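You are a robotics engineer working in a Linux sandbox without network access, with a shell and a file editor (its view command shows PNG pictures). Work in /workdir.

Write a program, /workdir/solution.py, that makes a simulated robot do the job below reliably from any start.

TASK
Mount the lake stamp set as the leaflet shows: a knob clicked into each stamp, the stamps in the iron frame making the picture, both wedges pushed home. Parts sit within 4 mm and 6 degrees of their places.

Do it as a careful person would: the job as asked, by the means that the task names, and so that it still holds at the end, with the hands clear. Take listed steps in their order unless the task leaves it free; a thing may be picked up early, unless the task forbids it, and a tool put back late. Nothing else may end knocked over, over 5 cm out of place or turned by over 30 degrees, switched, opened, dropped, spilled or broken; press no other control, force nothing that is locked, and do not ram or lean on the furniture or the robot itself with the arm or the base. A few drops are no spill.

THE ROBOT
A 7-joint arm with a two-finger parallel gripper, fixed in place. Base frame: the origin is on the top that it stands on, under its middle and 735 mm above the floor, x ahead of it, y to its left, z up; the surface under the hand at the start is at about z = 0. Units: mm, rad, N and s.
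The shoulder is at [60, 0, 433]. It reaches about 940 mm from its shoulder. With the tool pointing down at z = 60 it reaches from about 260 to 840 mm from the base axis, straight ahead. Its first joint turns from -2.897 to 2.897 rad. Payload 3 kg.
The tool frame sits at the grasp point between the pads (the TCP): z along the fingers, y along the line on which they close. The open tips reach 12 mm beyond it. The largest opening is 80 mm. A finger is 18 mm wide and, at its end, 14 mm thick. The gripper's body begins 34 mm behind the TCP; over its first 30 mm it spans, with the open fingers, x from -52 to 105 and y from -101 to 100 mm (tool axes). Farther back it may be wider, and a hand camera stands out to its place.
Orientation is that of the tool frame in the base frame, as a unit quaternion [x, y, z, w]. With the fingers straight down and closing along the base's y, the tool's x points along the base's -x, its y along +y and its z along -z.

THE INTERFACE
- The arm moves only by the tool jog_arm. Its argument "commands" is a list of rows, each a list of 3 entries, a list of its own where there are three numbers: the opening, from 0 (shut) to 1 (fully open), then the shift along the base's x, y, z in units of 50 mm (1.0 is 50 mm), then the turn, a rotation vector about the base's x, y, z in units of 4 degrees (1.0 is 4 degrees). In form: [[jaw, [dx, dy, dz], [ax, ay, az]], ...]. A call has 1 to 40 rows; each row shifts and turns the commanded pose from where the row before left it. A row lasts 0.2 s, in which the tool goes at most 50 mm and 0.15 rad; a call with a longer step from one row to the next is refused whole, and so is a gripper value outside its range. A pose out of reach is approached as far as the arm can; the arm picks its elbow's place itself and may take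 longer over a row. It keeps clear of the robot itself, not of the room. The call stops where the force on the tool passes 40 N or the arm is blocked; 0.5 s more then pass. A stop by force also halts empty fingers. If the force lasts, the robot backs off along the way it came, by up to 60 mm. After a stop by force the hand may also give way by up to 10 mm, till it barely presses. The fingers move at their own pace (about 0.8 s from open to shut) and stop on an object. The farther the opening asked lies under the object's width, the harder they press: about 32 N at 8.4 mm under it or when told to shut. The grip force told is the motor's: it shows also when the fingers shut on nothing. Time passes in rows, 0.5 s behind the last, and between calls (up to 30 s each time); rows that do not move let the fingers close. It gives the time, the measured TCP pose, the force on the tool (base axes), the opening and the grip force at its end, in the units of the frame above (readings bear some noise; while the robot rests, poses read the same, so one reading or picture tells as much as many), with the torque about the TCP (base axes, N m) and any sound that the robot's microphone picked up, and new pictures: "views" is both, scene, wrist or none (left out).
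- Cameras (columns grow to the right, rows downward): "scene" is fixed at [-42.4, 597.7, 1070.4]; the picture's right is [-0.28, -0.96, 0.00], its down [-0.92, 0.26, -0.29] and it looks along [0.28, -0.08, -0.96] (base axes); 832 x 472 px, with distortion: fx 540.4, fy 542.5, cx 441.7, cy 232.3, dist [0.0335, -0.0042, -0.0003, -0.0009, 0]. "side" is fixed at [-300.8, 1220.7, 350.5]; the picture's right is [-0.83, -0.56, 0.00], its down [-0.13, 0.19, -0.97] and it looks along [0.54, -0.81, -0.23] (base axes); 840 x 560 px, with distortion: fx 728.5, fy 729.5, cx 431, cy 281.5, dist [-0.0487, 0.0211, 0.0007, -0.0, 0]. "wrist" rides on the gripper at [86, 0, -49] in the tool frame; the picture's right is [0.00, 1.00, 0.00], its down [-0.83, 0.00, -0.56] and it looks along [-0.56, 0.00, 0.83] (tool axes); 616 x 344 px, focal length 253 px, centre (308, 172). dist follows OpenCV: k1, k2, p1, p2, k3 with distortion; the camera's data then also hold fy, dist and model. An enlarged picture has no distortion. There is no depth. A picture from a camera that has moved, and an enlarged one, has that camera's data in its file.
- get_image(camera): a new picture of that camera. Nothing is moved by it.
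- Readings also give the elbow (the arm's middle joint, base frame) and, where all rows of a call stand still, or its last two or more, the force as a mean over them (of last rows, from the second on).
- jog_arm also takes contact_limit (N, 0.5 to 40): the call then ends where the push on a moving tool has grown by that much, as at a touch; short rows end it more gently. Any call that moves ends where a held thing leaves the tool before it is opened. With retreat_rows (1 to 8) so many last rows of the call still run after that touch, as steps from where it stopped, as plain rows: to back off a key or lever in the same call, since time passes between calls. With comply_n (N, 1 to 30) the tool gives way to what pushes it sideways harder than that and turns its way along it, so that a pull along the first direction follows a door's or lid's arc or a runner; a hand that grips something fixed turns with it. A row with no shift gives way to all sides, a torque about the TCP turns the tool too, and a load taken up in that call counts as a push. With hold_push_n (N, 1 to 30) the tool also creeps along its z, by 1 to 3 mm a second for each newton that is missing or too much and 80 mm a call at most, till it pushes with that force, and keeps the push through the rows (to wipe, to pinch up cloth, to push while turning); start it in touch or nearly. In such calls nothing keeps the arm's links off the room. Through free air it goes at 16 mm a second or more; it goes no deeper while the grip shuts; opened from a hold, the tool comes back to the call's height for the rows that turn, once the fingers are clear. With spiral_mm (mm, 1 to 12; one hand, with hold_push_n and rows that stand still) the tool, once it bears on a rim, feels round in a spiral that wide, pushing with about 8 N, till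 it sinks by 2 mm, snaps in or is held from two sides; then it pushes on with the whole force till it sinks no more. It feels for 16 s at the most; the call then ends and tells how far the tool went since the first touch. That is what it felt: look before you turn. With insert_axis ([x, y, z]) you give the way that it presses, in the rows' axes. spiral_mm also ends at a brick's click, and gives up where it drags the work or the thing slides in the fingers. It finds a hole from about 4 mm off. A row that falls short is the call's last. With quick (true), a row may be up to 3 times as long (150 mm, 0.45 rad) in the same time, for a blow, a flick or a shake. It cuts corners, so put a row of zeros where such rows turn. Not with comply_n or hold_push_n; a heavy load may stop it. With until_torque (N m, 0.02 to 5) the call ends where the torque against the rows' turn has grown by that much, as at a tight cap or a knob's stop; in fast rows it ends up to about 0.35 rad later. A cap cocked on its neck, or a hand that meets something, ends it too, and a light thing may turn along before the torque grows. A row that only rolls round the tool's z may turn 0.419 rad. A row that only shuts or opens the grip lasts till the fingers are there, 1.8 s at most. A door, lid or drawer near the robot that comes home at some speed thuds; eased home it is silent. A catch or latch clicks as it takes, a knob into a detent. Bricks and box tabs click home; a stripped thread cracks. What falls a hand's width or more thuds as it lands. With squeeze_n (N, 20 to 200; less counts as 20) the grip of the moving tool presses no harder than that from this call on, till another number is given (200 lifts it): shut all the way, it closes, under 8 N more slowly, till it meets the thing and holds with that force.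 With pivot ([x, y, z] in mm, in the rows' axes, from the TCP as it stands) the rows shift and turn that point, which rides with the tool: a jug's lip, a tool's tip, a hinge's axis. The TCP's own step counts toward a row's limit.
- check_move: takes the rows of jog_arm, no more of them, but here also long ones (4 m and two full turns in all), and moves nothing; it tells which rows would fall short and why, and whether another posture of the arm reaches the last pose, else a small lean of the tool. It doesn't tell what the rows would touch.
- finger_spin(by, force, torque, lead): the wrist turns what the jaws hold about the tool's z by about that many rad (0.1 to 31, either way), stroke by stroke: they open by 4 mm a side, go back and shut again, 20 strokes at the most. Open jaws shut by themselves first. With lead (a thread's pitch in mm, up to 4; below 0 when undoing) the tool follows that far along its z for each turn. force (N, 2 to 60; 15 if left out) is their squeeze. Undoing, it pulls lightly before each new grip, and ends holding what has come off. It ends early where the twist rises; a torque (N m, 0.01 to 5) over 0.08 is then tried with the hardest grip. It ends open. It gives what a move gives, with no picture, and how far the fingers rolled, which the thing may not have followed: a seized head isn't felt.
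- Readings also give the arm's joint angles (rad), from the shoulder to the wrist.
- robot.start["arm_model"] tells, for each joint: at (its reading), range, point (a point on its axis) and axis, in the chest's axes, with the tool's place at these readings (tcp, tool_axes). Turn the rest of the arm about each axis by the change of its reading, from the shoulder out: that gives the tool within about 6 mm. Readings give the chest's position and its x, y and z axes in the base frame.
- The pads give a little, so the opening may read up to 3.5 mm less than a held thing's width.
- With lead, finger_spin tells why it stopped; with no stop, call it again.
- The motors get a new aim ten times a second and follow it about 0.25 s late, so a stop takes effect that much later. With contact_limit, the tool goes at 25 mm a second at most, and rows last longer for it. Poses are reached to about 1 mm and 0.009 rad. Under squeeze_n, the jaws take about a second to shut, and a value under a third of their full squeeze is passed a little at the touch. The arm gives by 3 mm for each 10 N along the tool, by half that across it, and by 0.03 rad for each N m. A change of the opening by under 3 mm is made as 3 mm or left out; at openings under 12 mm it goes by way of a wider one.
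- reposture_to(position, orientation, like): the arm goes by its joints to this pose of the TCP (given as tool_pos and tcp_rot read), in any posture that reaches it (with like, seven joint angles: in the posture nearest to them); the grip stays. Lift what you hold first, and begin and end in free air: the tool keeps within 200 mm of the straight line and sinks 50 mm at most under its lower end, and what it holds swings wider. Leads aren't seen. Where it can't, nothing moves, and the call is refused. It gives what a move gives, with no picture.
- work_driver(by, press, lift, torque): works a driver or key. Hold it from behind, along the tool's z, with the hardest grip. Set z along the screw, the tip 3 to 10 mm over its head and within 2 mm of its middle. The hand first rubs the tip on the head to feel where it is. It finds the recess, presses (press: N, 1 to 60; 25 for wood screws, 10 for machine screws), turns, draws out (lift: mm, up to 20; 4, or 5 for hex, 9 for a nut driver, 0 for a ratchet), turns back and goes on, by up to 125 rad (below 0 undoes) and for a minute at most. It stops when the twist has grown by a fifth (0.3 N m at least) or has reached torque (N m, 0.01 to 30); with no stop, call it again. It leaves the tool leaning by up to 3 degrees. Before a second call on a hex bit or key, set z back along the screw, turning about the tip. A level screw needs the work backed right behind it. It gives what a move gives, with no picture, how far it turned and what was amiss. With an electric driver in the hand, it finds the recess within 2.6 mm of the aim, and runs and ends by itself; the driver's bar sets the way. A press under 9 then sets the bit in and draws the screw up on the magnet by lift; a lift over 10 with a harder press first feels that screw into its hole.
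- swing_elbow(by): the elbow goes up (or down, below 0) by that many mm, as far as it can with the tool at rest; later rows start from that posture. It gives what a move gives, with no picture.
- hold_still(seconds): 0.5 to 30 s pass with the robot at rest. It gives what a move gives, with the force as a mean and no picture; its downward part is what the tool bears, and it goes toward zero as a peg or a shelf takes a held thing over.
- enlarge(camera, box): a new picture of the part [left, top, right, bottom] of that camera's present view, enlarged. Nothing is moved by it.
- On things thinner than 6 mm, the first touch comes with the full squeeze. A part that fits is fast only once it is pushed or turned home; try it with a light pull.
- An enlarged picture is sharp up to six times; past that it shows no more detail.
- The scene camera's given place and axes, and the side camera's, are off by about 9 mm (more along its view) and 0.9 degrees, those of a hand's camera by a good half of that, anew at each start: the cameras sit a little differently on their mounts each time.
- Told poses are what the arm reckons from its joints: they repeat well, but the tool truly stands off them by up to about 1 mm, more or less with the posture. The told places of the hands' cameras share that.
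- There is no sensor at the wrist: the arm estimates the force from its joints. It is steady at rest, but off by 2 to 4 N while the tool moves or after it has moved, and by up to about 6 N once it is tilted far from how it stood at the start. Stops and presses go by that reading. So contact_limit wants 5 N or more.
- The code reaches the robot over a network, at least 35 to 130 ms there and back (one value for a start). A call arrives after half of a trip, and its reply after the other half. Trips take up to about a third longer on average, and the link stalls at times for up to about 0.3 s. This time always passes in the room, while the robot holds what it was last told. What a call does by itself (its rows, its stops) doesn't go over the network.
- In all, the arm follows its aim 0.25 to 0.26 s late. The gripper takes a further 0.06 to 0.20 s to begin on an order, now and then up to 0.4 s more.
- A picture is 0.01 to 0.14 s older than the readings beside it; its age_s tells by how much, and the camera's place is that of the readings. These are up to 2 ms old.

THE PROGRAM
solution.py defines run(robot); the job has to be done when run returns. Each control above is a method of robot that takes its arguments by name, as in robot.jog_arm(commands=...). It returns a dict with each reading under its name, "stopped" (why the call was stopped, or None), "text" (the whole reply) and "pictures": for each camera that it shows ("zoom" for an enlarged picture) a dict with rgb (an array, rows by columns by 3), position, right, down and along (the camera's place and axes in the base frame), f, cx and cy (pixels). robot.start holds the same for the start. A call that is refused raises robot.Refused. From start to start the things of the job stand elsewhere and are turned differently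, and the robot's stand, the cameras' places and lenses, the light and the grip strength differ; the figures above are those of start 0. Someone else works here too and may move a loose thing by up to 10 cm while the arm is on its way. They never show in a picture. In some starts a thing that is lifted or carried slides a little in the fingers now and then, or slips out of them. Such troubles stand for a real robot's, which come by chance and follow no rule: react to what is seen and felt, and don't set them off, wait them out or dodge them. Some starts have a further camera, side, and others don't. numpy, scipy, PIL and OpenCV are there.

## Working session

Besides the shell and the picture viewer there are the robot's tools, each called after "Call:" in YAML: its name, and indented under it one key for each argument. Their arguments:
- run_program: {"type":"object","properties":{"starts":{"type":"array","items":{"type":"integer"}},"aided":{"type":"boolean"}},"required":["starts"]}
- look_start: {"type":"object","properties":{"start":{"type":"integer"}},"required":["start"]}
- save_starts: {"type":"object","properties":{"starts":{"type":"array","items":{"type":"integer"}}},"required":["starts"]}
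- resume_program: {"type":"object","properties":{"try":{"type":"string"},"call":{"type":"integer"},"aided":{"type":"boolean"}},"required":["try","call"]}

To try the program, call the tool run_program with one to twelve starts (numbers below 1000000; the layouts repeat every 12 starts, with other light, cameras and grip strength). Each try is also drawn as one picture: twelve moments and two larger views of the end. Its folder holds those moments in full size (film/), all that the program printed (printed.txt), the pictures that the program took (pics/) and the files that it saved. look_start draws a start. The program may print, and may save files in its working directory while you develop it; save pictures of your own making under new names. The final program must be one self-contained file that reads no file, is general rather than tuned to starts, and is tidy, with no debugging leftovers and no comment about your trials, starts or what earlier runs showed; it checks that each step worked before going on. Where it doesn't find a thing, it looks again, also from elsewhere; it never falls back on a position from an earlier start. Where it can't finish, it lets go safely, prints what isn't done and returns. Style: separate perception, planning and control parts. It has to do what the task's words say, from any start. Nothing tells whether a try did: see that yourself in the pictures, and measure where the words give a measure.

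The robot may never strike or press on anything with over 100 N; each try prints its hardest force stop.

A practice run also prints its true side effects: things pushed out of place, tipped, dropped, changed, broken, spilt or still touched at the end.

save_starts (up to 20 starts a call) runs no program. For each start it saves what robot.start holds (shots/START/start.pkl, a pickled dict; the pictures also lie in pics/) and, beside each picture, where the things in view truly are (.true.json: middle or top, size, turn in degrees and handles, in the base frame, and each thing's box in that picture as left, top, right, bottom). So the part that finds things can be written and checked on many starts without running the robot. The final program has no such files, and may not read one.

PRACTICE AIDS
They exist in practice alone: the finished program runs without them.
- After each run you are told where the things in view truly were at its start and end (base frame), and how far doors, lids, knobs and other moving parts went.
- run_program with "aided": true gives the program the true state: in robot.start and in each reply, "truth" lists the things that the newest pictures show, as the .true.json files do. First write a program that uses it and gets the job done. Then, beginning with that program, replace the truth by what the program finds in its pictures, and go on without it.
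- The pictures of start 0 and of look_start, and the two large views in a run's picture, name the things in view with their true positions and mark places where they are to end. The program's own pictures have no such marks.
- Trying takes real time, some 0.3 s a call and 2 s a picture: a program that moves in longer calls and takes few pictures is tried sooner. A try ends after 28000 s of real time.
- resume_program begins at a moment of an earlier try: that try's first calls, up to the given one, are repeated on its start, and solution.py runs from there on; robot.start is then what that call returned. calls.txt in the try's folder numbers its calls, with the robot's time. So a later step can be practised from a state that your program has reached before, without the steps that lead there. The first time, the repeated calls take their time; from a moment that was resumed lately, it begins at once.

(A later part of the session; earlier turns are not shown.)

```bash
cd /workdir; ls; ls src dev; wc -l src/*; cat dev/build.py; cat src/00_head* src/10_kit* src/12_picture*
```

```text
dev
pics
runs
shots
solution.py
src
start0
dev:
a.png
b.png
build.py
c.png
c1.py
c2.py
cal.pkl
cal.py
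cal0.pkl
common.py
e1.py
e2.py
e3.py
e4.py
e5.py
e6.py
ed.py
hook.py
j.py
kfit.py
knobs.pkl
lib0.py
m0.png
m1.png
m2.png
meas.py
meas2.py
meas3.py
n.sh
pic.npy
plan.py
scenes.pkl
show.py
show2.py
sol.py
t.py
t2.py
t3.py
tpl.py
tpl0.pkl
tpl2.py
why.py
x0.npy

src:
00_head.py
10_kit.py
12_picture.py
20_view.py
21_frame.py
22_stamps.py
24_outlines.py
30_scene.py
40_arm.py
42_routes.py
44_grasps.py
60_control.py
62_pilot.py
64_eyes.py
66_hand.py
80_job.py
  140 src/00_head.py
  127 src/10_kit.py
   60 src/12_picture.py
  134 src/20_view.py
  172 src/21_frame.py
  115 src/22_stamps.py
  158 src/24_outlines.py
   80 src/30_scene.py
   98 src/40_arm.py
   65 src/42_routes.py
  250 src/44_grasps.py
  109 src/60_control.py
   54 src/62_pilot.py
  133 src/64_eyes.py
  132 src/66_hand.py
  119 src/80_job.py
 1946 total
import glob,sys,os
os.chdir('/workdir')
src=''.join(open(f).read() for f in sorted(glob.glob('src/*.py'))).rstrip()+'\n'
open('dev/sol.py','w').write(src)
if len(sys.argv)>1:
    open('solution.py','w').write(src+''.join('\n\n'+open('dev/'+a).read() for a in sys.argv[1:] if a!='final'))
"""Mount the lake stamp set in the order of its leaflet.

Row by row from the back, three stamps go into the iron frame and a knob is clicked into each;
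then the short wedge and the long wedge are pushed home. A lying knob is first stood in a rack,
so that it can be taken from above. Lengths are in mm and angles in degrees, but for the arm's
joints. Poses are 4 x 4 matrices in the base frame unless their name or comment tells otherwise.
"""
import base64
import functools
import itertools
from dataclasses import dataclass, replace

import cv2
import numpy as np
from scipy.optimize import least_squares
from scipy.spatial.transform import Rotation


class Setback(Exception):
    """A step has not worked; the job looks again and tries anew."""


# ======================================================================================
# Geometry
# ======================================================================================

def shift(x=0.0, y=0.0, z=0.0):
    pose = np.eye(4)
    pose[:3, 3] = x, y, z
    return pose


def turn(x=0.0, y=0.0, z=0.0):
    """The pose that turns by this rotation vector."""
    pose = np.eye(4)
    pose[:3, :3] = Rotation.from_rotvec([x, y, z], degrees=True).as_matrix()
    return pose


def nudge(step):
    """The pose for a shift (first three numbers) and a rotation vector (last three)."""
    return shift(*step[:3]) @ turn(*step[3:])


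def moved(pose, offset):
    """The pose shifted along the base's axes."""
    return shift(*offset) @ pose


def inverse(pose):
    return np.linalg.inv(pose)


def place(pose, points):
    """Points moved by a pose; a stack of poses gives a stack of point sets."""
    points = np.asarray(points, float)
    if points.ndim == 1:
        return pose[..., :3, :3] @ points + pose[..., :3, 3]
    return points @ np.swapaxes(pose[..., :3, :3], -1, -2) + pose[..., None, :3, 3]


def origin(pose):
    return pose[..., :3, 3]


def length(vectors):
    return np.linalg.norm(vectors, axis=-1)


def unit(vectors):
    return vectors / np.maximum(length(vectors), 1e-9)[..., None]


def turn_between(start, end):
    """The rotation vector, in base axes, that takes one pose to another."""
    change = end[..., :3, :3] @ np.swapaxes(start[..., :3, :3], -1, -2)
    return Rotation.from_matrix(change).as_rotvec(degrees=True)


def separation(first, second):
    """How far apart two poses are; a degree counts as a mm."""
    return length(origin(first) - origin(second)) + length(turn_between(first, second))


def heading(vector):
    return np.degrees(np.arctan2(vector[..., 1], vector[..., 0]))


def wrapped(angle):
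    return (angle + 180) % 360 - 180


def tilt_of(pose):
    """How far the pose's z axis is from pointing up."""
    return np.degrees(np.arccos(np.clip(pose[..., 2, 2], -1, 1)))


def box(low, high):
    """A box, as the matrix that maps the cube from -1 to 1 on it."""
    low, high = np.array(low, float), np.array(high, float)
    return shift(*(low + high) / 2) @ np.diag([*np.abs(high - low) / 2, 1])


def slab(x, y, width, depth, top, bottom=0.0):
    return box((x - width / 2, y - depth / 2, bottom), (x + width / 2, y + depth / 2, top))


def corners(boxes):
    return place(boxes, list(itertools.product((-1, 1), repeat=3)))


def gaps(first, second):
    """The least distance that parts two boxes, pair by pair; 0 or less where they meet."""
    ours, theirs = np.swapaxes(first[:, :3, :3], 1, 2), np.swapaxes(second[:, :3, :3], 1, 2)
    edges = np.concatenate([ours, theirs], 1)
    crossed = np.cross(ours[:, :, None], theirs[:, None]).reshape(-1, 9, 3)
    axes = unit(np.concatenate([edges, crossed], 1))
    apart = np.abs(axes @ (origin(first) - origin(second))[..., None])[..., 0]
    return (apart - np.abs(axes @ np.swapaxes(edges, 1, 2)).sum(2)).max(1)


def clearance(bodies, obstacles, ample=20.0):
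    """How near each body (a row of boxes) comes to the obstacles, up to an ample distance."""
    ours, theirs = np.abs(bodies[..., :3, :3]).sum(-1), np.abs(obstacles[:, :3, :3]).sum(-1)
    apart = np.abs(origin(bodies)[:, :, None] - origin(obstacles)) - ours[:, :, None] - theirs
    body, part, obstacle = np.nonzero(apart.max(-1) < ample)
    nearest = np.full(len(bodies), ample)
    np.minimum.at(nearest, body, gaps(bodies[body, part], obstacles[obstacle]))
    return nearest


def lathe(profile, sides=20):
    """Points on a body of revolution about z, from (height, radius) pairs."""
    angles = np.linspace(0, 2 * np.pi, sides, endpoint=False)
    return np.array([(r * np.cos(a), r * np.sin(a), z) for z, r in profile for a in angles])


DOWN = turn(y=180)
NO_BOXES = np.zeros((0, 4, 4))


# ======================================================================================
# The kit
# Its axes: origin on the table under the iron frame's middle, x to the picture's right,
# y towards the leaflet.
# ======================================================================================

MAT_SIZE, MAT_TOP = (680, 330), 6.0
FRAME_OUTER, FRAME_INNER, FRAME_MOUTH = (188.5, 142.3), (168.5, 122.5), (172.2, 125.8)
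FRAME_TOP, FRAME_FLOOR, BRASS_WIDTH = 26.0, 11.0, 60.4
RACK_TOP = 18.0
RACKS = [slab(230, 60, 178, 24, RACK_TOP), slab(-215, 125, 228, 24, RACK_TOP)]
RACK_HOLES = [(155 + 50 * i, 60, RACK_TOP) for i in range(4)] + \
             [(-115 - 50 * i, 125, RACK_TOP) for i in range(5)]
WEDGE_STANDS = [slab(215, 128, 126, 22, 20), slab(0, -122, 181, 22, 20)]
FRAME_WALLS = [slab(side * 89.25, 0, 10, 142.5, FRAME_TOP) for side in (-1, 1)] + \
              [slab(0, side * 66.25, 188.5, 10, FRAME_TOP) for side in (-1, 1)]
FRAME_ROOM = slab(0, 0, *FRAME_OUTER, 80)
ROOM_WALL = slab(0, 440, 2400, 110, 1200)
FIXTURES = np.array([*FRAME_WALLS, *RACKS, *WEDGE_STANDS, ROOM_WALL])
GROUND = np.array([slab(0, 0, 4000, 4000, 0, -200), slab(0, 0, *MAT_SIZE, MAT_TOP, -200),
                   slab(0, 0, *FRAME_INNER, FRAME_FLOOR, -200)])

# The leaflet stands behind the mat. Its axes: origin at the middle of its foot, z up its face.
LEAFLET_WIDTH, LEAFLET_LEAN = 420.0, turn(x=-27.7)
LEAFLET_REST = shift(0, 182, 0) @ LEAFLET_LEAN
LEAFLET = box((-LEAFLET_WIDTH / 2 - 2, -1, -10), (LEAFLET_WIDTH / 2 + 2, 150, 310))

# A stamp's axes: origin at its hole, in the top face; x and y as in the picture.
STAMP_HEIGHT = 20.0
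STAMP_ROWS = [(35, {"treetop": 63, "cloud": 41, "bird": 53}),
              (45, {"trunk": 49, "hillside": 71, "peak": 37}),
              (31, {"ripple": 43, "shore": 67, "bay": 47})]

# A knob's axes: origin at the tip of its peg, z towards its head.
KNOB_LENGTH, KNOB_PEG, KNOB_HEAD, KNOB_WIDTH = 41.0, 10.0, 33.0, 17.0
KNOB_PROFILE = [(0, 2.5), (1.3, 3.75), (9.9, 3.75), (10, 6), (13, 6), (19, 5), (27, 8.5), (38.5, 8.5),
                (40.3, 7), (41, 4.5)]
KNOB_SLOPE, KNOB_LYING_HEIGHT = 9.0, 7.4  # of its axis and its middle, as it lies on a level top
SEATED = shift(z=-KNOB_PEG)  # a knob in the axes of the hole that it stands in

# A wedge's axes: origin under the middle of its blade, x along it, z up its handle.
WEDGE_THICKNESS, WEDGE_BLADE, WEDGE_HEIGHT, WEDGE_HANDLE = 8.0, 24.0, 66.0, 28.0


@dataclass(eq=False)
class Design:
    """What a part is like, and its pose in the kit's axes once it is mounted."""
    name: str
    kind: str
    size: tuple
    boxes: np.ndarray
    hulls: list  # the points of each of its convex parts
    home: np.ndarray = None

    @property
    def title(self):
        return self.kind if self.name == self.kind else f"{self.name} {self.kind}"


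def stamp_designs():
    designs, back = {}, FRAME_INNER[1] / 2 - 0.5
    for depth, row in STAMP_ROWS:
        left = -FRAME_INNER[0] / 2 + 0.5
        for name, width in row.items():
            home = shift(left + width / 2, back - depth / 2, FRAME_FLOOR + STAMP_HEIGHT)
            boxes = np.array([slab(0, 0, width, depth, 0, -STAMP_HEIGHT)])
            designs[name] = Design(name, "stamp", (width, depth), boxes, corners(boxes), home)
            left += width + 1
        back -= depth + 1
    return designs


def wedge_design(name, span, home):
    boxes = np.array([slab(0, 0, span, WEDGE_THICKNESS, WEDGE_BLADE),
                      slab(0, 0, WEDGE_HANDLE, WEDGE_THICKNESS, WEDGE_HEIGHT, WEDGE_BLADE)])
    return Design(name, "wedge", (span, WEDGE_THICKNESS), boxes, corners(boxes), home)


STAMPS = stamp_designs()
KNOB = Design("knob", "knob", (KNOB_WIDTH, KNOB_WIDTH),
              np.array([slab(0, 0, 7.5, 7.5, 10), slab(0, 0, 12, 12, 23, 10), slab(0, 0, 17, 17, 41, 23)]),
              [lathe(KNOB_PROFILE[:3]), lathe(KNOB_PROFILE[3:6]), lathe(KNOB_PROFILE[5:])])
WEDGES = {"short": wedge_design("short", 112, shift(80, 4.2, FRAME_FLOOR) @ turn(z=90)),
          "long": wedge_design("long", 167, shift(0, -57, FRAME_FLOOR))}
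WEDGE_RESTS = {"short": shift(215, 128, MAT_TOP), "long": shift(0, -122, MAT_TOP)}


@dataclass(eq=False)
class Thing:
    """A part where it was last seen, and how well it matched the pictures there."""
    design: Design
    pose: np.ndarray
    match: float = 0.0
    inspected: bool = False  # seen from close by
    mounted: bool = False  # set in the frame
    knobbed: bool = False  # of a stamp: its knob has clicked in

    @property
    def boxes(self):
        own = self.pose @ self.design.boxes
        return np.concatenate([own, self.knob.boxes]) if self.knobbed else own

    @property
    def knob(self):
        return Thing(KNOB, self.pose @ SEATED)

    @property
    def hulls(self):
        return [place(self.pose, hull) for hull in self.design.hulls]

    @property
    def middle(self):
        points = corners(self.design.boxes).reshape(-1, 3)
        return place(self.pose, (points.min(0) + points.max(0)) / 2)


def ground_height(kit, point):
    """The height of the table, the mat or the frame's floor under a point."""
    local = place(inverse(GROUND) @ inverse(kit), point)
    return max(place(kit @ top, (0, 0, 1))[2] for top in GROUND[(np.abs(local[:, :2]) < 1).all(1)])


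def lying_knob(x, y, ground, yaw):
    """The pose of a knob whose middle lies over a point; the yaw runs from its peg to its head."""
    middle = shift(x, y, ground + KNOB_LYING_HEIGHT) @ turn(z=yaw)
    return middle @ turn(y=90 - KNOB_SLOPE) @ shift(z=-KNOB_LENGTH / 2)


# The lake picture that the stamps make, as a JPEG with one pixel to the mm.
PICTURE = """
/9j/4AAQSkZJRgABAQAAAQABAAD/2wBDAAwICQsJCAwLCgsODQwOEh4UEhEREiUbHBYeLCcuLisnKyoxN0Y7MTRCNCorPVM+
QkhKTk9OLztWXFVMW0ZNTkv/2wBDAQ0ODhIQEiQUFCRLMisyS0tLS0tLS0tLS0tLS0tLS0tLS0tLS0tLS0tLS0tLS0tLS0tL
S0tLS0tLS0tLS0tLS0v/wAARCABvAJ0DASIAAhEBAxEB/8QAGwAAAwEBAQEBAAAAAAAAAAAAAwQFAgYBAAf/xABBEAACAQMC
AgYHBAgFBQEAAAABAgMABBESIQUxEyJBUWFxBjKBkaGxwRQjUtEzQmJywtLh8BUkQ5KiNGOCg+KT/8QAGQEAAwEBAQAAAAAA
AAAAAAAAAAECAwQF/8QAHxEAAgICAwEBAQAAAAAAAAAAAAECERIhAzFBURNh/9oADAMBAAIRAxEAPwBa66YXLAOSrDUD+E0l
bkN0aA6SSQd+2qd4hV5Uk9XTlHO2PCpqxn148FH6wwNx/f1rijtG7Kd1ciNEVwyhW1Bu+kpp2eaPWNLa91PLONq1LK9zBq2O
+ChG4PZ76T4hNDaqr3D9YAaQNyfOiKJY5LOF6Z2JDE4KnwGBQRdERrLyUYB8hz+dZhuIeIRAxkPjAbPOlp9UcXRhQMPoI8T/
AGKKvTNU6RUsZ/tYjDsdAfCqOZGN80zxW9NqrJCvSK6kB8Y057j24qfaw/ZrqDpFPRl+sMZBAG/0pzi8ct5iRUOkDWqdu4wD
8B76yklmvhNiHDHAgkGC7ucAeHb9PdVm1f7O0eol5ZWJVFG+AMA1IsY3aBYoiWuHJAXsj5DJ+NdJa8PWzR7ieTXKV68jHYDu
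HcKfJduiV0fRwkXKF31OdTkDkOQqpANq5vhvHeHXd/0bTnpZGwilcL4DPf8AnXTrgCq4eKSllImbVUbI2NP9HtyqfqGDVjmo
FdxlSFDHWClHLozMqsCy+sAeVDlZY0Z3IVVGSTyAosWILFeUhZcf4df3RtoJiZewMpGryqgwpWS4tGDWD5VustTM7OQ4jdFe
qxDgZLDPLalT0UMEeknGnB27xyz8a1xlyOkyoGpcHx7M/GtHhubc9G3U0jUpPI45/KuJUkj0MQLj7PfxzMNKf6ig+r2Ck+Pc
In4hqkjOTExVQe1efOilgX1MBIW6uTz3H02p6zlA4aWUEN+9zIx8dvjTlapolbJnBLNeGwM7t9+T6vYRjl8KMsZub6HHWDAs
T4DYUMs8geVm1MFOg47BsR8aHwaaKK5d5mbDDTgbZPPFVT2xPR0DRxPL0jIrmNMYY9VM5yT31q2tTNGgMkkhZgXbIVc/M4+l
S+KcQJcQ22kdYYA8Rgj5U5we7aK3aVlZwsqxRoBzOcn5/CiELWxSe9FvhlvFDblY1UfePy/eP9KVuIm4tOyAf5OPK5J2d+04
7QPnS9mLm7t1ghYx5GqaQZwuo6io8Tn2VWS0EaKhdtKjAVTpAHs+tbxgl0ZuRxdn6F3UHFo3muIhbo4YMD1mAPLHfXfgUozx
27BIowZCM6V227yewUrHcXV0ZZkdY0iBVdALajjfc8x7KLSG7ZW07VUDnArnZr2e0cLI8Uilc7gqfhn5VYtbmO4TMTg45jtH
mOympX0KhPiVneNei9s3RXiXHRn/AFR2gn5UxeQNxDhkkLAwtNHjB3KnxpwGvDQM4fgfolxC241Hd3skSxwHKiNsljXZkUK/
lWOFl14lYdRRuSRy2oC3sspKx2+HHMSOBj3ZpaQPY1prDLWYftRYdL0OjtK5zRXxtTsnFH5/xyRlgTGC2oLuOYolpeyzP1ot
IVNEoxgDu/vuofGpI1ksQ3WXpcnT4V5eSdFNeSLqGtVR15EE7A1yRVqmW5sS4YpuGdYhycbk7gZ/KqMkf2dpopP0bJqQjmTy
OPHlSiRaeJPBEWiWZQ6kfqkbdlNdOzW9v02HuIZORGC45EeefkK0atktsURZoJQgUBXXSw7cEe7O1I26tM0xjAwkhbblV65j
W4khjt5wEuv1+0BTnA8d6n8Dt1ZpYVbf7SVPigG/vwKtdCyY/wAM4NJcxrO+Y1frqQ41HI27DtjNGsLATXcmiQ6I2ZXlJ6qD
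9kfi8eyqlzO4VLa1IWQqCznlEvf591EtZba0iEVuDIF7F3ye8nlSTFYWBrOysglsSUTYKB1if77a8aWQQmSeREVsaBFud/E7
E+ygqiPdPc3ekDGFVfVA8e+sSs880cyt0aAbFxgKD279p+VW5WtDjTM2uJgxVSFZwMF8s2M+se7w+NOzvoCrgFDsV05zS8c8
SRgWzK+gBcljg+3toVzetGjOZI1UdpQ7D31kyskhTiE0zOY1CCLSHZmzrQjl8vnTFnxCV4YxlFePZXRcHHj4GkXmmdiyga23
LRrpBHZnJ32oCW8oOp5OjUD1VxsPgPhTsWaL0nHr+LV9zbyDO2kkEDxBNGj49LdSKkYihUg51+v7BnauehI6BAzsryLtk5+f
bVOY6lJjw4GQdJ3HlQ+RkZBpbtEfQjjUNJkl31sM4zq7fKiRcWiiRgZy7ZP6Tn8OypsdpCBqhyCDnAYj2GtRqsoOHkRgesur
cGobsP0KI4pJMuY3TT+zWGnkbctS8aMmcyFx2ZAogpWZ2yJxOxWa/svsrKpZXYEnIJAFJ8VlD8TjUgqSgLpjcsM4BFUb6Mjj
nD9AERbXkjt2ryay6eee8gyZbdgseT6+n1h7c49lamqdEfiEk8cMd1NGscaOVU6tJ32xiqlvxWz4tZFApRywG45MT2Gl+K2T
8dsHNqwVYnLoD+tkAkeHOhejfCWt+FXVzK4JnjOlQfVxnfzzRod6LdxYrApmtUy67tGTtIB9e41F4RdJHd8UvgvVXdF8zsPl
XT27dJBG/PUoPwrkLGMf47cQ5CwLKWK52JB6vxNC6ZJ0/D2/y2Shkmm68q9gJ7MnsFNKsmQWKgfhUfWvI2lZFCIFGPWY/QVr
om/XlY7chgCsrIYO4SNxmU9Ud7YFLfcgh4YQ+dtSAfM0eVYowGZQTyBxk0u7zyZCoIh+Jjk+4bfGmgJVxx+BLxrZ5UhIOnVu
2D7sU8iSNnSzKp5sxyzezkK5a89F7p+IuInVombUZG2xn6+VdVHFKEVTLpCgABR9TVOvCmkugrEKCWIAHMml3BuMbYiO+/Nv
6UfokBBbrsORbevWNTZNgJAHBjJKnGQRVKOQyKCQVPapFTpgzAFPWU586caLWVkjbS4Gx7CO40mJnk2mJ2l2QBcu3eB30la8
V4fxG5McEhEwGxxgkeHfTd3D9ts5baQ9G0ilc+Ph31A4H6MXNlxFLi4kTRGSQFOSxpqqKSVbOmRWAIZtXccYrQFe5yNt6+qS
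CXxkuL3h0iY1rIyrnlkj+lP2iC3to4iclRue89p99TPSNtMtiQN1mBziiCeTVRKbSRslaC8MCw3l9bDAUOJV8mG/xFLWDi2i
4paFt4Wd1H7JGa+SQrxpTj9LBjOO0GlrpC/HHiJZRcQaSV/vwqlOwovWa6LGDIxiJfZtXO+jUIkNzcuAzM+AcbjtPzqrdl4O
HzFZZOpEQN/Cpno/qWwz0hXLnbAxSzTi2GLOmVwkCs3LA5DNYe4jx1TrPcu9BWdkiX7xTsOa/wBawbxu1VPk1TaJwYQmVmBO
EX8PMmvCK+WdWHWRl9mflXqyRv6jg4578qommjJWvNNaYjtI99SrPijXXEpIECmEA4PbtTpsKbH2GKwd6KwrGKKEAiYs0it+
q2B5Ypyz+7HQNzT1fFeygBAGJAwTz8aaKh9JBwy8j3UMGMMiuullBHjQxFJEPu31r+Fvz/OvYpldmTOGQ4Io23fUdACRlkXK
+0HmDXuKzOhX7yPc/rDPrD868hCLGDGxKncZOaYHJekEnRSWo29fUfZT/wBmOrNJixv7ly0jWj5GOsyk09FZ8TiUA3NswxjG
oDHwrSXDJpUbZJCV0wt+L2hztpIbwzX1+ZF4zFLHG7JEAHKqSB30he8XmtbxopmEhjOG0tzPnirlm9/PCs8TRNHMAQGlXKjy
23pLjkvBsH6QzqtkIlI1yEbDnilOFswtB907gMd13qolxcwNmaISY57py9h3r4cQt2m0xwaWcbDZQfftSwko40CYLdkDFSPB
hg0PbmBimLjiFnH1ZX0yaclV62PDI2oBuLXoll6YYbkOZHsqMJfClINbsc1RiJ070natbMerPGTjJy2MVFn9IYEvmUQNJCrY
LGQ7+IHKmoOyXvoa9IuKAA2kJ6x/SEdnhW+B2DW1u80v6SRdl7hTJteGyFZOjhyd8550VRaqeo6L4B8VpeqRHlErgd7DcKIp
yEuF2VgcFhVNVvYr1GjHSxZ9vLupePgvDvWGk78zL/WqvDl6O5QNdROhzpyygjbvFDVu0Hp5JFfTgMjQBeeNRO/nigSm9QqH
liOkbqNs+3NWZY48F454UbtOsYPnSNxJFCFE12qu3ZqB+lbwjxvtEuUyabi7GSoiUY2UScqZF3eIi9JACT26gPnUbinpN9hv
TBCvTKmNTEjfywKtW/Ere5tY5UmA1gHdeXhTfFxvSG5S7aMzXrmVFiAddOXKgHB7udD+35A1282r9mMkYpn7XAo60kb+WkfW
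sm+g/EB/5L+dL8I/Qy/gm0cietLpH7zfyVk3BTYlXHjIR/AKpIJFx0doEP72f4qIyFhmREB8U/8AqtUyWcre8Hjv7oTiB1z6
4VmIb/jtXQ2kZjiSMWpjRAFA1SbD/ZXsgtwOs4U/sw5+ZoRMAI0yAnxtx+dOkFj2jSOWkd5aT+WsPbmRtrg8uwvSvSRfhjP/
AKB+dYe4hXmkXLthP0agA0vC43UhgHHiH/Klf8LtEb/p9+9XcfSvReQE40xDyhP89EV0cZVh7IsfxUMAbcMtCS3RtqPMlpD9
Kmy+jds1z0qyusfMx9G5z7cVZUrjPWPkn/1RhL1cIjZ7yB+dS0hqTRGl4fD1B0soCeqFiYfw0OSzLH15/V05EfZ/tq07znkY
x5xZ+tAkimcbtB/+P9aeKDJkyLh0A0iRrhlU50kNgn3UzZ8KtenAKzvqJPW1DHuFaa3P6yRE+EI/OmLKKBZkMltq8kQUUkK2
MpwiHSQI2we+Vh9KxLwWFyNUeQP+835U2VssbWTD2JWOitiCVtW9qJ+dFILZEvvReC6nEvWj5BgCTn/jVe3hSCBYo4ECIAAM
SZx7Fr1oUHqWy798SfzUMxSgYWBB5Io+tFA2/Tc2t/8ASYfudKPpSrRyHsuPfJ+VGEdwN9JXyC186yHGp3B/dWgD/9k=
"""
```

```bash
cd /workdir; cat src/20_view* src/22_stamps* 
```

```text
# ======================================================================================
# Perception: pictures
# ======================================================================================

class View:
    """A picture with its camera's pose (x right, y down, z along), as told unless one is given.

    Its screens are boxes round the things that may hide what lies behind them.
    """

    def __init__(self, picture, pose=None, screens=NO_BOXES):
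        self.rgb, self.screens = np.asarray(picture["rgb"], np.float32), screens
        if pose is None:
            axes = np.column_stack([picture[name] for name in ("right", "down", "along")])
            pose = shift(*picture["position"])
            pose[:3, :3] = Rotation.from_matrix(axes).as_matrix()
        self.pose = pose
        self.focus = np.array([picture["f"], picture.get("fy", picture["f"])])
        self.centre = np.array([picture["cx"], picture["cy"]]) - 0.5
        self.radial = picture.get("dist", (0, 0))[:2]
        self.size = np.array(self.rgb.shape[1::-1])

    def project(self, points, pose=None):
        pose = self.pose if pose is None else pose
        local = (points - origin(pose)) @ pose[:3, :3]
        flat = local[..., :2] / np.maximum(local[..., 2:], 1.0)
        if any(self.radial):
            square = np.minimum((flat ** 2).sum(-1, keepdims=True), 2.0)
            flat = flat * (1 + square * (self.radial[0] + square * self.radial[1]))
        return self.centre + self.focus * flat

    def scale(self, points):
        """Pixels to the mm at these points."""
        return self.focus[0] / np.maximum((points - origin(self.pose)) @ self.pose[:3, 2], 1.0)

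    def shows(self, pixels, border=1):
        return ((pixels >= border) & (pixels <= self.size - 1 - border)).all(-1)

    def sees(self, points, screens=NO_BOXES):
        """Which points are in the picture, with no screen before them."""
        screens = np.concatenate([self.screens, screens])
        return self.shows(self.project(points)) & ~hidden(origin(self.pose), points, screens)

    def rays(self, pixels):
        return ((pixels - self.centre) / self.focus) @ self.pose[:3, :2].T + self.pose[:3, 2]

    def on_plane(self, pixels, point, normal=(0, 0, 1)):
        """Where the rays of these pixels meet a plane."""
        rays = self.rays(pixels)
        reach = (point - origin(self.pose)) @ normal / (rays @ normal + 1e-9)
        return origin(self.pose) + rays * np.clip(reach, 0, 3000)[..., None]

    def plan(self, middle, half, step):
        """The picture as from straight above, round a point and at its height.

        Gives the colours, which of them the picture holds, and the points that they belong to.
        """
        ticks = np.arange(-half, half + step / 2, step)
        points = middle + np.stack([*np.meshgrid(ticks, ticks), np.zeros((len(ticks),) * 2)], -1)
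        pixels = self.project(points)
        sharp = blurred(self.rgb, 0.4 * step * min(self.scale(middle), self.focus[0] / 150))
        return sample(sharp, pixels), self.sees(points), points


def hidden(eye, points, screens):
    """Which points have one of these boxes between them and the eye."""
    covered = np.zeros(points.shape[:-1], bool)
    for into in inverse(screens):
        start = place(into, eye)
        rays = place(into, points) - start + 1e-9
        first, second = (-1 - start) / rays, (1 - start) / rays
        enter, leave = np.minimum(first, second).max(-1), np.maximum(first, second).min(-1)
        covered |= (enter < leave) & (enter < 1) & (leave > 0)
    return covered


def blurred(image, sigma):
    return cv2.GaussianBlur(image, (0, 0), sigma) if sigma > 0.3 else image


def sample(image, pixels):
    """The image's values at a grid of pixel positions."""
    return cv2.remap(image, pixels.astype(np.float32), None, cv2.INTER_LINEAR,
                     borderMode=cv2.BORDER_REPLICATE)


def tones(rgb):
    """Log brightness, log red to green and log green to blue; light shifts the first alone."""
    red, green, blue = np.moveaxis(np.log(rgb + 6), -1, 0)
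    return np.stack([np.log(rgb.mean(-1) + 6), red - green, green - blue], -1)


def ramp(values, low, high):
    return np.clip((values - low) / (high - low), 0, 1).astype(np.float32)


def redness(rgb):
    tone = tones(rgb)
    return ramp(tone[..., 1] - 0.5 * np.abs(tone[..., 2]), 0.08, 0.24)


def yellowness(rgb):
    tone = tones(rgb)
    return ramp(tone[..., 2] - 1.3 * np.abs(tone[..., 1] - 0.1), 0.35, 0.75)


def greyness(rgb):
    tone = tones(rgb)
    return ramp(tone[..., 1] + tone[..., 2], 0.3, 0.12) * ramp(rgb.mean(-1), 190, 140)


def peaks(image, apart, count):
    """Rows and columns of the highest local maxima above zero."""
    rows, columns = np.nonzero((image >= cv2.dilate(image, np.ones((apart, apart)))) & (image > 0))
    best = np.argsort(-image[rows, columns])[:count]
    return rows[best], columns[best]


def best_step(misses, spread, start=np.zeros(6), loss="linear"):
    """The six numbers of a small move that makes the misses least; spread is its likely size."""
    def residuals(step):
        return np.concatenate([misses(step), step / spread])

    def slopes(step):
        here = residuals(step)
        return np.column_stack([(residuals(step + 0.1 * axis) - here) / 0.1 for axis in np.eye(6)])

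    return least_squares(residuals, start, slopes, loss=loss, max_nfev=10, xtol=1e-3).x


def nudged(pose, axes, step):
    """The pose after a small move that is given in these axes."""
    return axes @ nudge(step) @ inverse(axes) @ pose


# ======================================================================================
# Perception: stamps
# ======================================================================================

PLAN_STEP, PATCH, YAW_STEP = 2.0, 21, 5  # mm to the pixel, a patch's half width in pixels
STAMP_MATCH = 0.58
TONE_WEIGHTS = np.array([1.0, 2.0, 1.5], np.float32)


@functools.cache
def face(design):
    """A stamp's part of the picture, less its rim, and the points on the stamp that it covers."""
    picture = cv2.imdecode(np.frombuffer(base64.b64decode(PICTURE), np.uint8), cv2.IMREAD_COLOR)
    top = 0
    for depth, row in STAMP_ROWS:
        if design.name in row:
            width = row[design.name]
            left = sum(list(row.values())[:list(row).index(design.name)])
            x, y = np.meshgrid(np.arange(width) - (width - 1) / 2, (depth - 1) / 2 - np.arange(depth))
            rgb = picture[top:top + depth, left:left + width, ::-1].astype(np.float32)
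            return rgb[1:-1, 1:-1], np.stack([x, y, 0 * x], -1)[1:-1, 1:-1]
        top += depth


@functools.cache
def turned_faces():
    """Each face at each yaw as a patch of a plan: which they are, their masks and their tones."""
    ticks = np.arange(-PATCH, PATCH + 1) * PLAN_STEP
    grid = np.stack(np.meshgrid(ticks, ticks), -1)
    kinds = list(itertools.product(STAMPS.values(), range(0, 360, YAW_STEP)))
    masks, patches = [], []
    for design, yaw in kinds:
        rgb, points = face(design)
        local = grid @ turn(z=yaw)[:2, :2]
        masks.append((np.abs(local) <= points[0, -1, :2] - 0.5).all(-1).ravel())
        patch = sample(blurred(rgb, 1.4), (local - points[0, 0, :2]) * (1, -1))
        patches.append(tones(patch).reshape(-1, 3) * TONE_WEIGHTS)
    masks = np.array(masks, np.float32)
    return kinds, masks / masks.sum(1, keepdims=True), np.array(patches)


def face_scores(patches):
    """How much each patch of tones looks like each face at each yaw."""
    _, masks, faces = turned_faces()
    face_means = np.einsum("fp,fpc->fc", masks, faces)
    faces = faces - face_means[:, None]
    means = np.einsum("fp,npc->nfc", masks, patches, optimize=True)
    spreads = (patches ** 2).sum(-1) @ masks.T - (means ** 2).sum(-1)
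    overlap = patches.reshape(len(patches), -1) @ (masks[..., None] * faces).reshape(len(faces), -1).T
    likeness = overlap / np.sqrt((spreads + 0.003) * np.einsum("fp,fpc->f", masks, faces ** 2))
    return likeness - 0.4 * length((means - face_means)[..., 1:])


def guess_stamps(view, middle, half, count=40):
    """Likely stamps round a point at the height of their faces: faces tried on each dark spot."""
    rgb, seen, points = view.plan(middle, half + PATCH * PLAN_STEP, PLAN_STEP)
    tone = tones(blurred(rgb, 0.5)) * TONE_WEIGHTS
    darkness = (blurred(tone[..., 0], 3.0) - blurred(tone[..., 0], 1.2) - 0.02) * seen
    rows, columns = peaks(darkness[PATCH + 1:-PATCH - 1, PATCH + 1:-PATCH - 1], 7, count)
    spots = [(row + down, column + right) for row, column in zip(rows, columns)
             for down in range(3) for right in range(3)]
    if not spots:
        return []
    size, kinds = 2 * PATCH + 1, turned_faces()[0]
    scores = face_scores(np.array([tone[r:r + size, c:c + size].reshape(-1, 3) for r, c in spots]))
    guesses = []
    for first in range(0, len(kinds), 360 // YAW_STEP):
        own = scores[:, first:first + 360 // YAW_STEP]
        spot, yaw = np.unravel_index(own.argmax(), own.shape)
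        pose = shift(*points[PATCH:, PATCH:][spots[spot]]) @ turn(z=yaw * YAW_STEP)
        guesses.append(Thing(kinds[first][0], pose, float(own.max())))
    return [guess for guess in guesses if guess.match > 0.3]


def line_art(rgb, weight, blur):
    """The drawing on a face, with shade and glare taken out."""
    def mean(values, sigma):
        return blurred(values * weight, sigma) / (blurred(weight, sigma) + 1e-6)

    light = np.log(rgb.mean(-1) + 6)
    disc = cv2.getStructuringElement(cv2.MORPH_ELLIPSE, (13, 13))
    ink = cv2.morphologyEx(light, cv2.MORPH_BLACKHAT, disc, borderType=cv2.BORDER_REPLICATE)
    detail = mean(ink, blur) - mean(ink, 2 + 2 * blur)
    return weight * detail / np.sqrt(mean(detail ** 2, 6) + 0.002)


def fit_stamp(views, guess, spread, axes=None, others=()):
    """The stamp laid on its picture in these views; the spread counts in the axes given."""
    rgb, points = face(guess.design)
    axes = guess.pose if axes is None else axes
    screens = np.concatenate([NO_BOXES] + [other.boxes for other in others if other.design.kind != "stamp"])
    sharp = [blurred(view.rgb, 0.35 * view.scale(origin(guess.pose))) for view in views]
    masks = [view.sees(place(guess.pose, points), screens).astype(np.float32) for view in views]

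    def arts(step, masks, blur):
        spots = place(nudged(guess.pose, axes, step), points)
        return np.ravel([line_art(sample(image, view.project(spots)), mask, blur)
                         for view, image, mask in zip(views, sharp, masks)])

    step = np.zeros(6)
    for blur in (3.0, 1.5, 0.7):
        wanted = np.ravel([line_art(rgb, mask, blur) for mask in masks])
        step = best_step(lambda x: 0.15 * (arts(x, masks, blur) - wanted), spread, step)
    masks = [mask * (length(points) > 5.5) for mask in masks]
    found, wanted = arts(step, masks, 0.9), np.ravel([line_art(rgb, mask, 0.9) for mask in masks])
    match = found @ wanted / (length(found) * length(wanted) + 1e-6) * min(1, 2 * np.mean(masks))
    return Thing(guess.design, nudged(guess.pose, axes, step), float(match))


def find_stamps(view, middle, half):
    """The stamps that a view shows round a point at the height of their faces."""
    found = [fit_stamp([view], guess, (10, 10, 3, 8, 8, 15)) for guess in guess_stamps(view, middle, half)]
    return [stamp for stamp in found if stamp.match > STAMP_MATCH]
```

```bash
cd /workdir; cat src/24_outlines* src/30_scene*
```

```text
# ======================================================================================
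# Perception: knobs and wedges, by their outlines
# ======================================================================================

def outline_distance(view, hulls, pixels):
    """How far each pixel lies outside the outline of these convex parts, in pixels."""
    nearest = np.inf
    for hull in hulls:
        ring = view.project(hull)
        ring = ring[cv2.convexHull(ring.astype(np.float32), returnPoints=False)[:, 0]]
        normals = unit((np.roll(ring, -1, 0) - ring)[:, ::-1] * (1, -1))
        nearest = np.minimum(nearest, (pixels @ normals.T - (ring * normals).sum(1)).max(1))
    return nearest


class Outline:
    """The pixels of a view round a thing, and how far each has the thing's colour."""

    def __init__(self, view, thing, others, reach):
        self.view, self.design, kind = view, thing.design, thing.design.kind
        self.scale = view.scale(thing.middle)
        ring = view.project(np.concatenate(thing.hulls))
        spacing = max(1.0, 0.2 * reach * self.scale)
        ticks = [np.arange(low - reach * self.scale, high + reach * self.scale, spacing)
                 for low, high in zip(ring.min(0), ring.max(0))]
        pixels = np.stack(np.meshgrid(*ticks), -1)
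        colour = COLOURS[kind](sample(blurred(view.rgb, 0.4 * spacing), pixels)).ravel()
        pixels = pixels.reshape(-1, 2)
        distance = outline_distance(view, thing.hulls, pixels)
        near = np.abs(distance) < reach * self.scale
        axis = thing.pose[:3, 2]
        sideways = np.cross(axis, origin(view.pose) - thing.middle)
        normal = np.cross(axis, sideways) if thing.design is KNOB else thing.pose[:3, 1]
        unlike = [other.pose @ other.design.boxes for other in others if other.design.kind != kind]
        seen = view.sees(view.on_plane(pixels, thing.middle, normal), np.concatenate([NO_BOXES, *unlike]))
        keep = near & (seen | view.shows(pixels) & (colour > 0.8))
        for other in others:
            if other.design.kind == kind and length(other.middle - thing.middle) < 130:
                keep &= outline_distance(view, other.hulls, pixels) > np.minimum(distance, self.scale)
        self.pixels, self.colour, self.share = pixels[keep], colour[keep], keep.sum() / max(1, near.sum())

    def cover(self, pose, softness=0.4):
        """How far each pixel would have the colour with the thing in this pose."""
        hulls = [place(pose, hull) for hull in self.design.hulls]
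        distance = outline_distance(self.view, hulls, self.pixels) / self.scale
        return 0.5 - 0.5 * np.tanh(distance / (softness + 0.6 / self.scale))


COLOURS = {"knob": redness, "wedge": yellowness}
KNOB_SIGHTING = 0.4  # the least match at which something red is worth a closer look


def fit_outline(views, guess, spread, axes=None, others=()):
    """The thing laid on its outline in these views; the spread counts in the axes given."""
    axes = shift(*guess.middle) if axes is None else axes
    step, thing = np.zeros(6), guess
    for reach in (7.0, 3.0):
        outlines = [Outline(view, thing, others, reach) for view in views]

        def misses(x):
            pose = nudged(guess.pose, axes, x)
            return np.concatenate([outline.cover(pose, reach / 7) - outline.colour for outline in outlines])

        step = best_step(misses, spread, step)
        thing = Thing(guess.design, nudged(guess.pose, axes, step))
    cover = np.concatenate([outline.cover(thing.pose) for outline in outlines])
    colour = np.concatenate([outline.colour for outline in outlines])
    overlap = np.minimum(cover, colour).sum() / max(1, np.maximum(cover, colour).sum())
    thing.match = float(overlap * min(1, 2 * np.mean([outline.share for outline in outlines])))
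    return thing


@functools.cache
def knob_shapes():
    """A lying knob's outline in a plan of 1.5 mm to the pixel, and its rim, for each yaw."""
    ticks = np.arange(-19, 20) * 1.5
    grid = np.stack(np.meshgrid(ticks, ticks), -1)
    shapes = {}
    for yaw in range(0, 360, 10):
        along, across = np.moveaxis(grid @ turn(z=yaw)[:2, :2], -1, 0)
        radius = np.interp(along + KNOB_LENGTH / 2, *np.transpose(KNOB_PROFILE), left=-1, right=-1)
        body = ramp(radius - np.abs(across), -0.5, 1.0)
        rim = cv2.dilate(body, np.ones((5, 5))) - body
        shapes[yaw] = body, (body - 0.5 * rim) / body.sum()
    return shapes


def guess_knobs(view, kit, middle, half, known):
    """Likely lying knobs round a point at their height, but for those known: red of their shape."""
    rgb, seen, points = view.plan(middle, half, 1.5)
    red = redness(rgb) * seen
    for knob in known:
        red[outline_distance(view, knob.hulls, view.project(points).reshape(-1, 2)).reshape(red.shape) < 1] = 0
    guesses = []
    while len(guesses) < 12:
        scores = {yaw: cv2.filter2D(red, -1, kernel) for yaw, (_, kernel) in knob_shapes().items()}
        yaw = max(scores, key=lambda yaw: scores[yaw].max())
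        if scores[yaw].max() < 0.28:
            break
        peak = np.unravel_index(scores[yaw].argmax(), red.shape)
        spot = np.zeros_like(red)
        spot[peak] = 1
        red *= np.clip(1 - 1.5 * cv2.filter2D(spot, -1, knob_shapes()[yaw][0][::-1, ::-1].copy()), 0, 1)
        ground = ground_height(kit, points[peak])
        x, y, _ = view.on_plane(view.project(points[peak]), (0, 0, ground + KNOB_LYING_HEIGHT))
        guesses.append(Thing(KNOB, lying_knob(x, y, ground, yaw), float(scores[yaw].max())))
    return guesses


def find_knobs(view, kit, middle, half, known=()):
    """The knobs that a view shows round a point at their height, but for those known."""
    knobs = guess_knobs(view, kit, middle, half, known)
    for index, guess in enumerate(knobs):
        others = [*known, *knobs[:index], *knobs[index + 1:]]
        knobs[index] = fit_outline([view], guess, (6, 6, 0.3, 2, 2, 20), others=others)
        if knobs[index].match < 0.6:
            ground = ground_height(kit, guess.middle)
            x, y, _ = view.on_plane(view.project(guess.middle), (0, 0, ground + KNOB_LENGTH / 2))
            upright = fit_outline([view], Thing(KNOB, shift(x, y, ground)), (8, 8, 1, 2, 2, 1), others=others)
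            knobs[index] = max(knobs[index], upright, key=lambda knob: knob.match)
    return [knob for knob in knobs if knob.match > KNOB_SIGHTING]


def settled(views, knob, kit, others):
    """The knob as it would rest, lying level or standing in a rack, if that fits about as well."""
    x, y, _ = knob.middle
    pose = lying_knob(x, y, ground_height(kit, knob.middle), heading(knob.pose[:3, 2]))
    if length(place(kit, RACK_HOLES) - origin(knob.pose)).min() < 15 and tilt_of(knob.pose) < 20:
        pose = shift(x, y, kit[2, 3] + RACK_TOP) @ SEATED
    rest = fit_outline(views, Thing(KNOB, pose), (3, 3, 0.03, 0.03, 0.03, 8), others=others)
    return rest if rest.match > knob.match - 0.05 else knob


def red_ray(view, point, others):
    """The direction to the patch of red nearest to a point, but for other knobs."""
    pixels = np.stack(np.meshgrid(*map(np.arange, view.size)), -1)
    red = redness(blurred(view.rgb, 0.5 * view.scale(point))) > 0.5
    for knob in [other for other in others if other.design is KNOB]:
        red &= outline_distance(view, knob.hulls, pixels.reshape(-1, 2)).reshape(red.shape) > 2
    _, _, stats, middles = cv2.connectedComponentsWithStats(red.astype(np.uint8))
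    weights = stats[:, cv2.CC_STAT_AREA] / (length(middles - view.project(point)) + 20 * view.scale(point))
    return unit(view.rays(middles[1 + weights[1:].argmax()] if red.any() else view.project(point)))


def knob_fits(views, point, others):
    """Ways in which a knob may lie near a point, at any height and tilt, by views from two sides."""
    across = np.array([np.eye(3) - np.outer(ray, ray) for ray in (red_ray(view, point, others) for view in views)])
    eyes = np.array([origin(view.pose) for view in views])
    heart = np.linalg.solve(across.sum(0) + 1e-4 * np.eye(3), np.einsum("vij,vj->i", across, eyes) + 1e-4 * point)
    turns = [(0, 0), (180, 0), *itertools.product((45, 85, 130), range(0, 360, 60))]
    guesses = [shift(*heart) @ turn(z=yaw) @ turn(y=tilt) @ shift(z=-26) for tilt, yaw in turns]
    return [fit_outline(views, Thing(KNOB, pose), (6, 6, 6, 30, 30, 30), others=others) for pose in guesses]


FITS = {"stamp": fit_stamp, "knob": fit_outline, "wedge": fit_outline}
GOOD_MATCH = {"stamp": 0.5, "knob": 0.62, "wedge": 0.55}


# ======================================================================================
# Perception: what is known of the table
# ======================================================================================

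class Scene:
    """The kit's pose and the parts where they were last seen, but for the one in the hand."""

    def __init__(self):
        self.kit, self.leaflet, self.things = None, None, []

    def fixtures(self):
        if self.kit is None:
            return ROBOT_STAND
        leaflet = self.kit @ LEAFLET_REST @ np.diag([2, 1, 1, 1]) if self.leaflet is None else self.leaflet
        return np.concatenate([ROBOT_STAND, self.kit @ FIXTURES, [leaflet @ LEAFLET]])

    def obstacles(self, without=None):
        others = [thing.boxes for thing in self.things if thing is not without]
        return np.concatenate([self.fixtures(), *others])

    def all_of(self, design):
        return [thing for thing in self.things if thing.design is design]

    def knobs(self):
        """All knobs, also those in stamps."""
        return self.all_of(KNOB) + [thing.knob for thing in self.things if thing.knobbed]

    def neighbours(self, thing):
        """The other parts round a part; the knobs in stamps count as parts of their own."""
        others = [other for other in self.things if other is not thing]
        others += [stamp.knob for stamp in self.things if stamp.knobbed]
        return [other for other in others if length(other.middle - thing.middle) < 130]

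    def missing(self):
        """The designs of which fewer parts are known than the kit has."""
        single = [design for design in (*STAMPS.values(), *WEDGES.values()) if not self.all_of(design)]
        return single + [KNOB] * (len(self.knobs()) < len(STAMPS))

    def credit(self, thing):
        """A part's match, less for each mm that it would reach into the ground or the leaflet."""
        solids = np.concatenate([self.kit @ GROUND, [self.leaflet @ LEAFLET]])
        inside = 1 - np.abs(place(inverse(solids), np.concatenate(thing.hulls)))
        depth = (inside * np.linalg.norm(solids[:, :3, :3], axis=1)[:, None]).min(-1).max()
        return thing.match - 0.04 * max(0, depth - 3)

    def is_near_kit(self, point):
        return (np.abs(place(inverse(self.kit), point)[:2]) < (460, 350)).all()

    def forget(self, thing):
        if thing in self.things:
            self.things.remove(thing)

    def note(self, thing):
        """Keeps a part that has been sighted, unless it was known to be there."""
        for old in self.all_of(thing.design):
            if length(old.middle - thing.middle) < 11 or old.mounted:
                return
            if thing.design is not KNOB:
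                self.forget(old)
        self.things.append(thing)

    def note_parts(self, view, middle, half):
        """Keeps the parts that a view shows round a point on the table."""
        level = np.array([*middle[:2], self.kit[2, 3] + MAT_TOP])
        for thing in (*find_stamps(view, level + (0, 0, STAMP_HEIGHT - 2), half),
                      *find_knobs(view, self.kit, level + (0, 0, KNOB_LYING_HEIGHT), half, self.knobs())):
            if self.credit(thing) > thing.match - 0.15 and self.is_near_kit(thing.middle):
                self.note(thing)

    def offset(self, thing):
        """A part's shift and turn from its place, in the kit's axes."""
        pose, home = inverse(self.kit) @ thing.pose, thing.design.home
        return origin(pose) - origin(home), turn_between(home, pose)

    def outline(self, thing):
        """The least and the greatest x, y and z of a part, in the kit's axes."""
        points = place(inverse(self.kit), np.concatenate(thing.hulls))
        return points.min(0), points.max(0)
```

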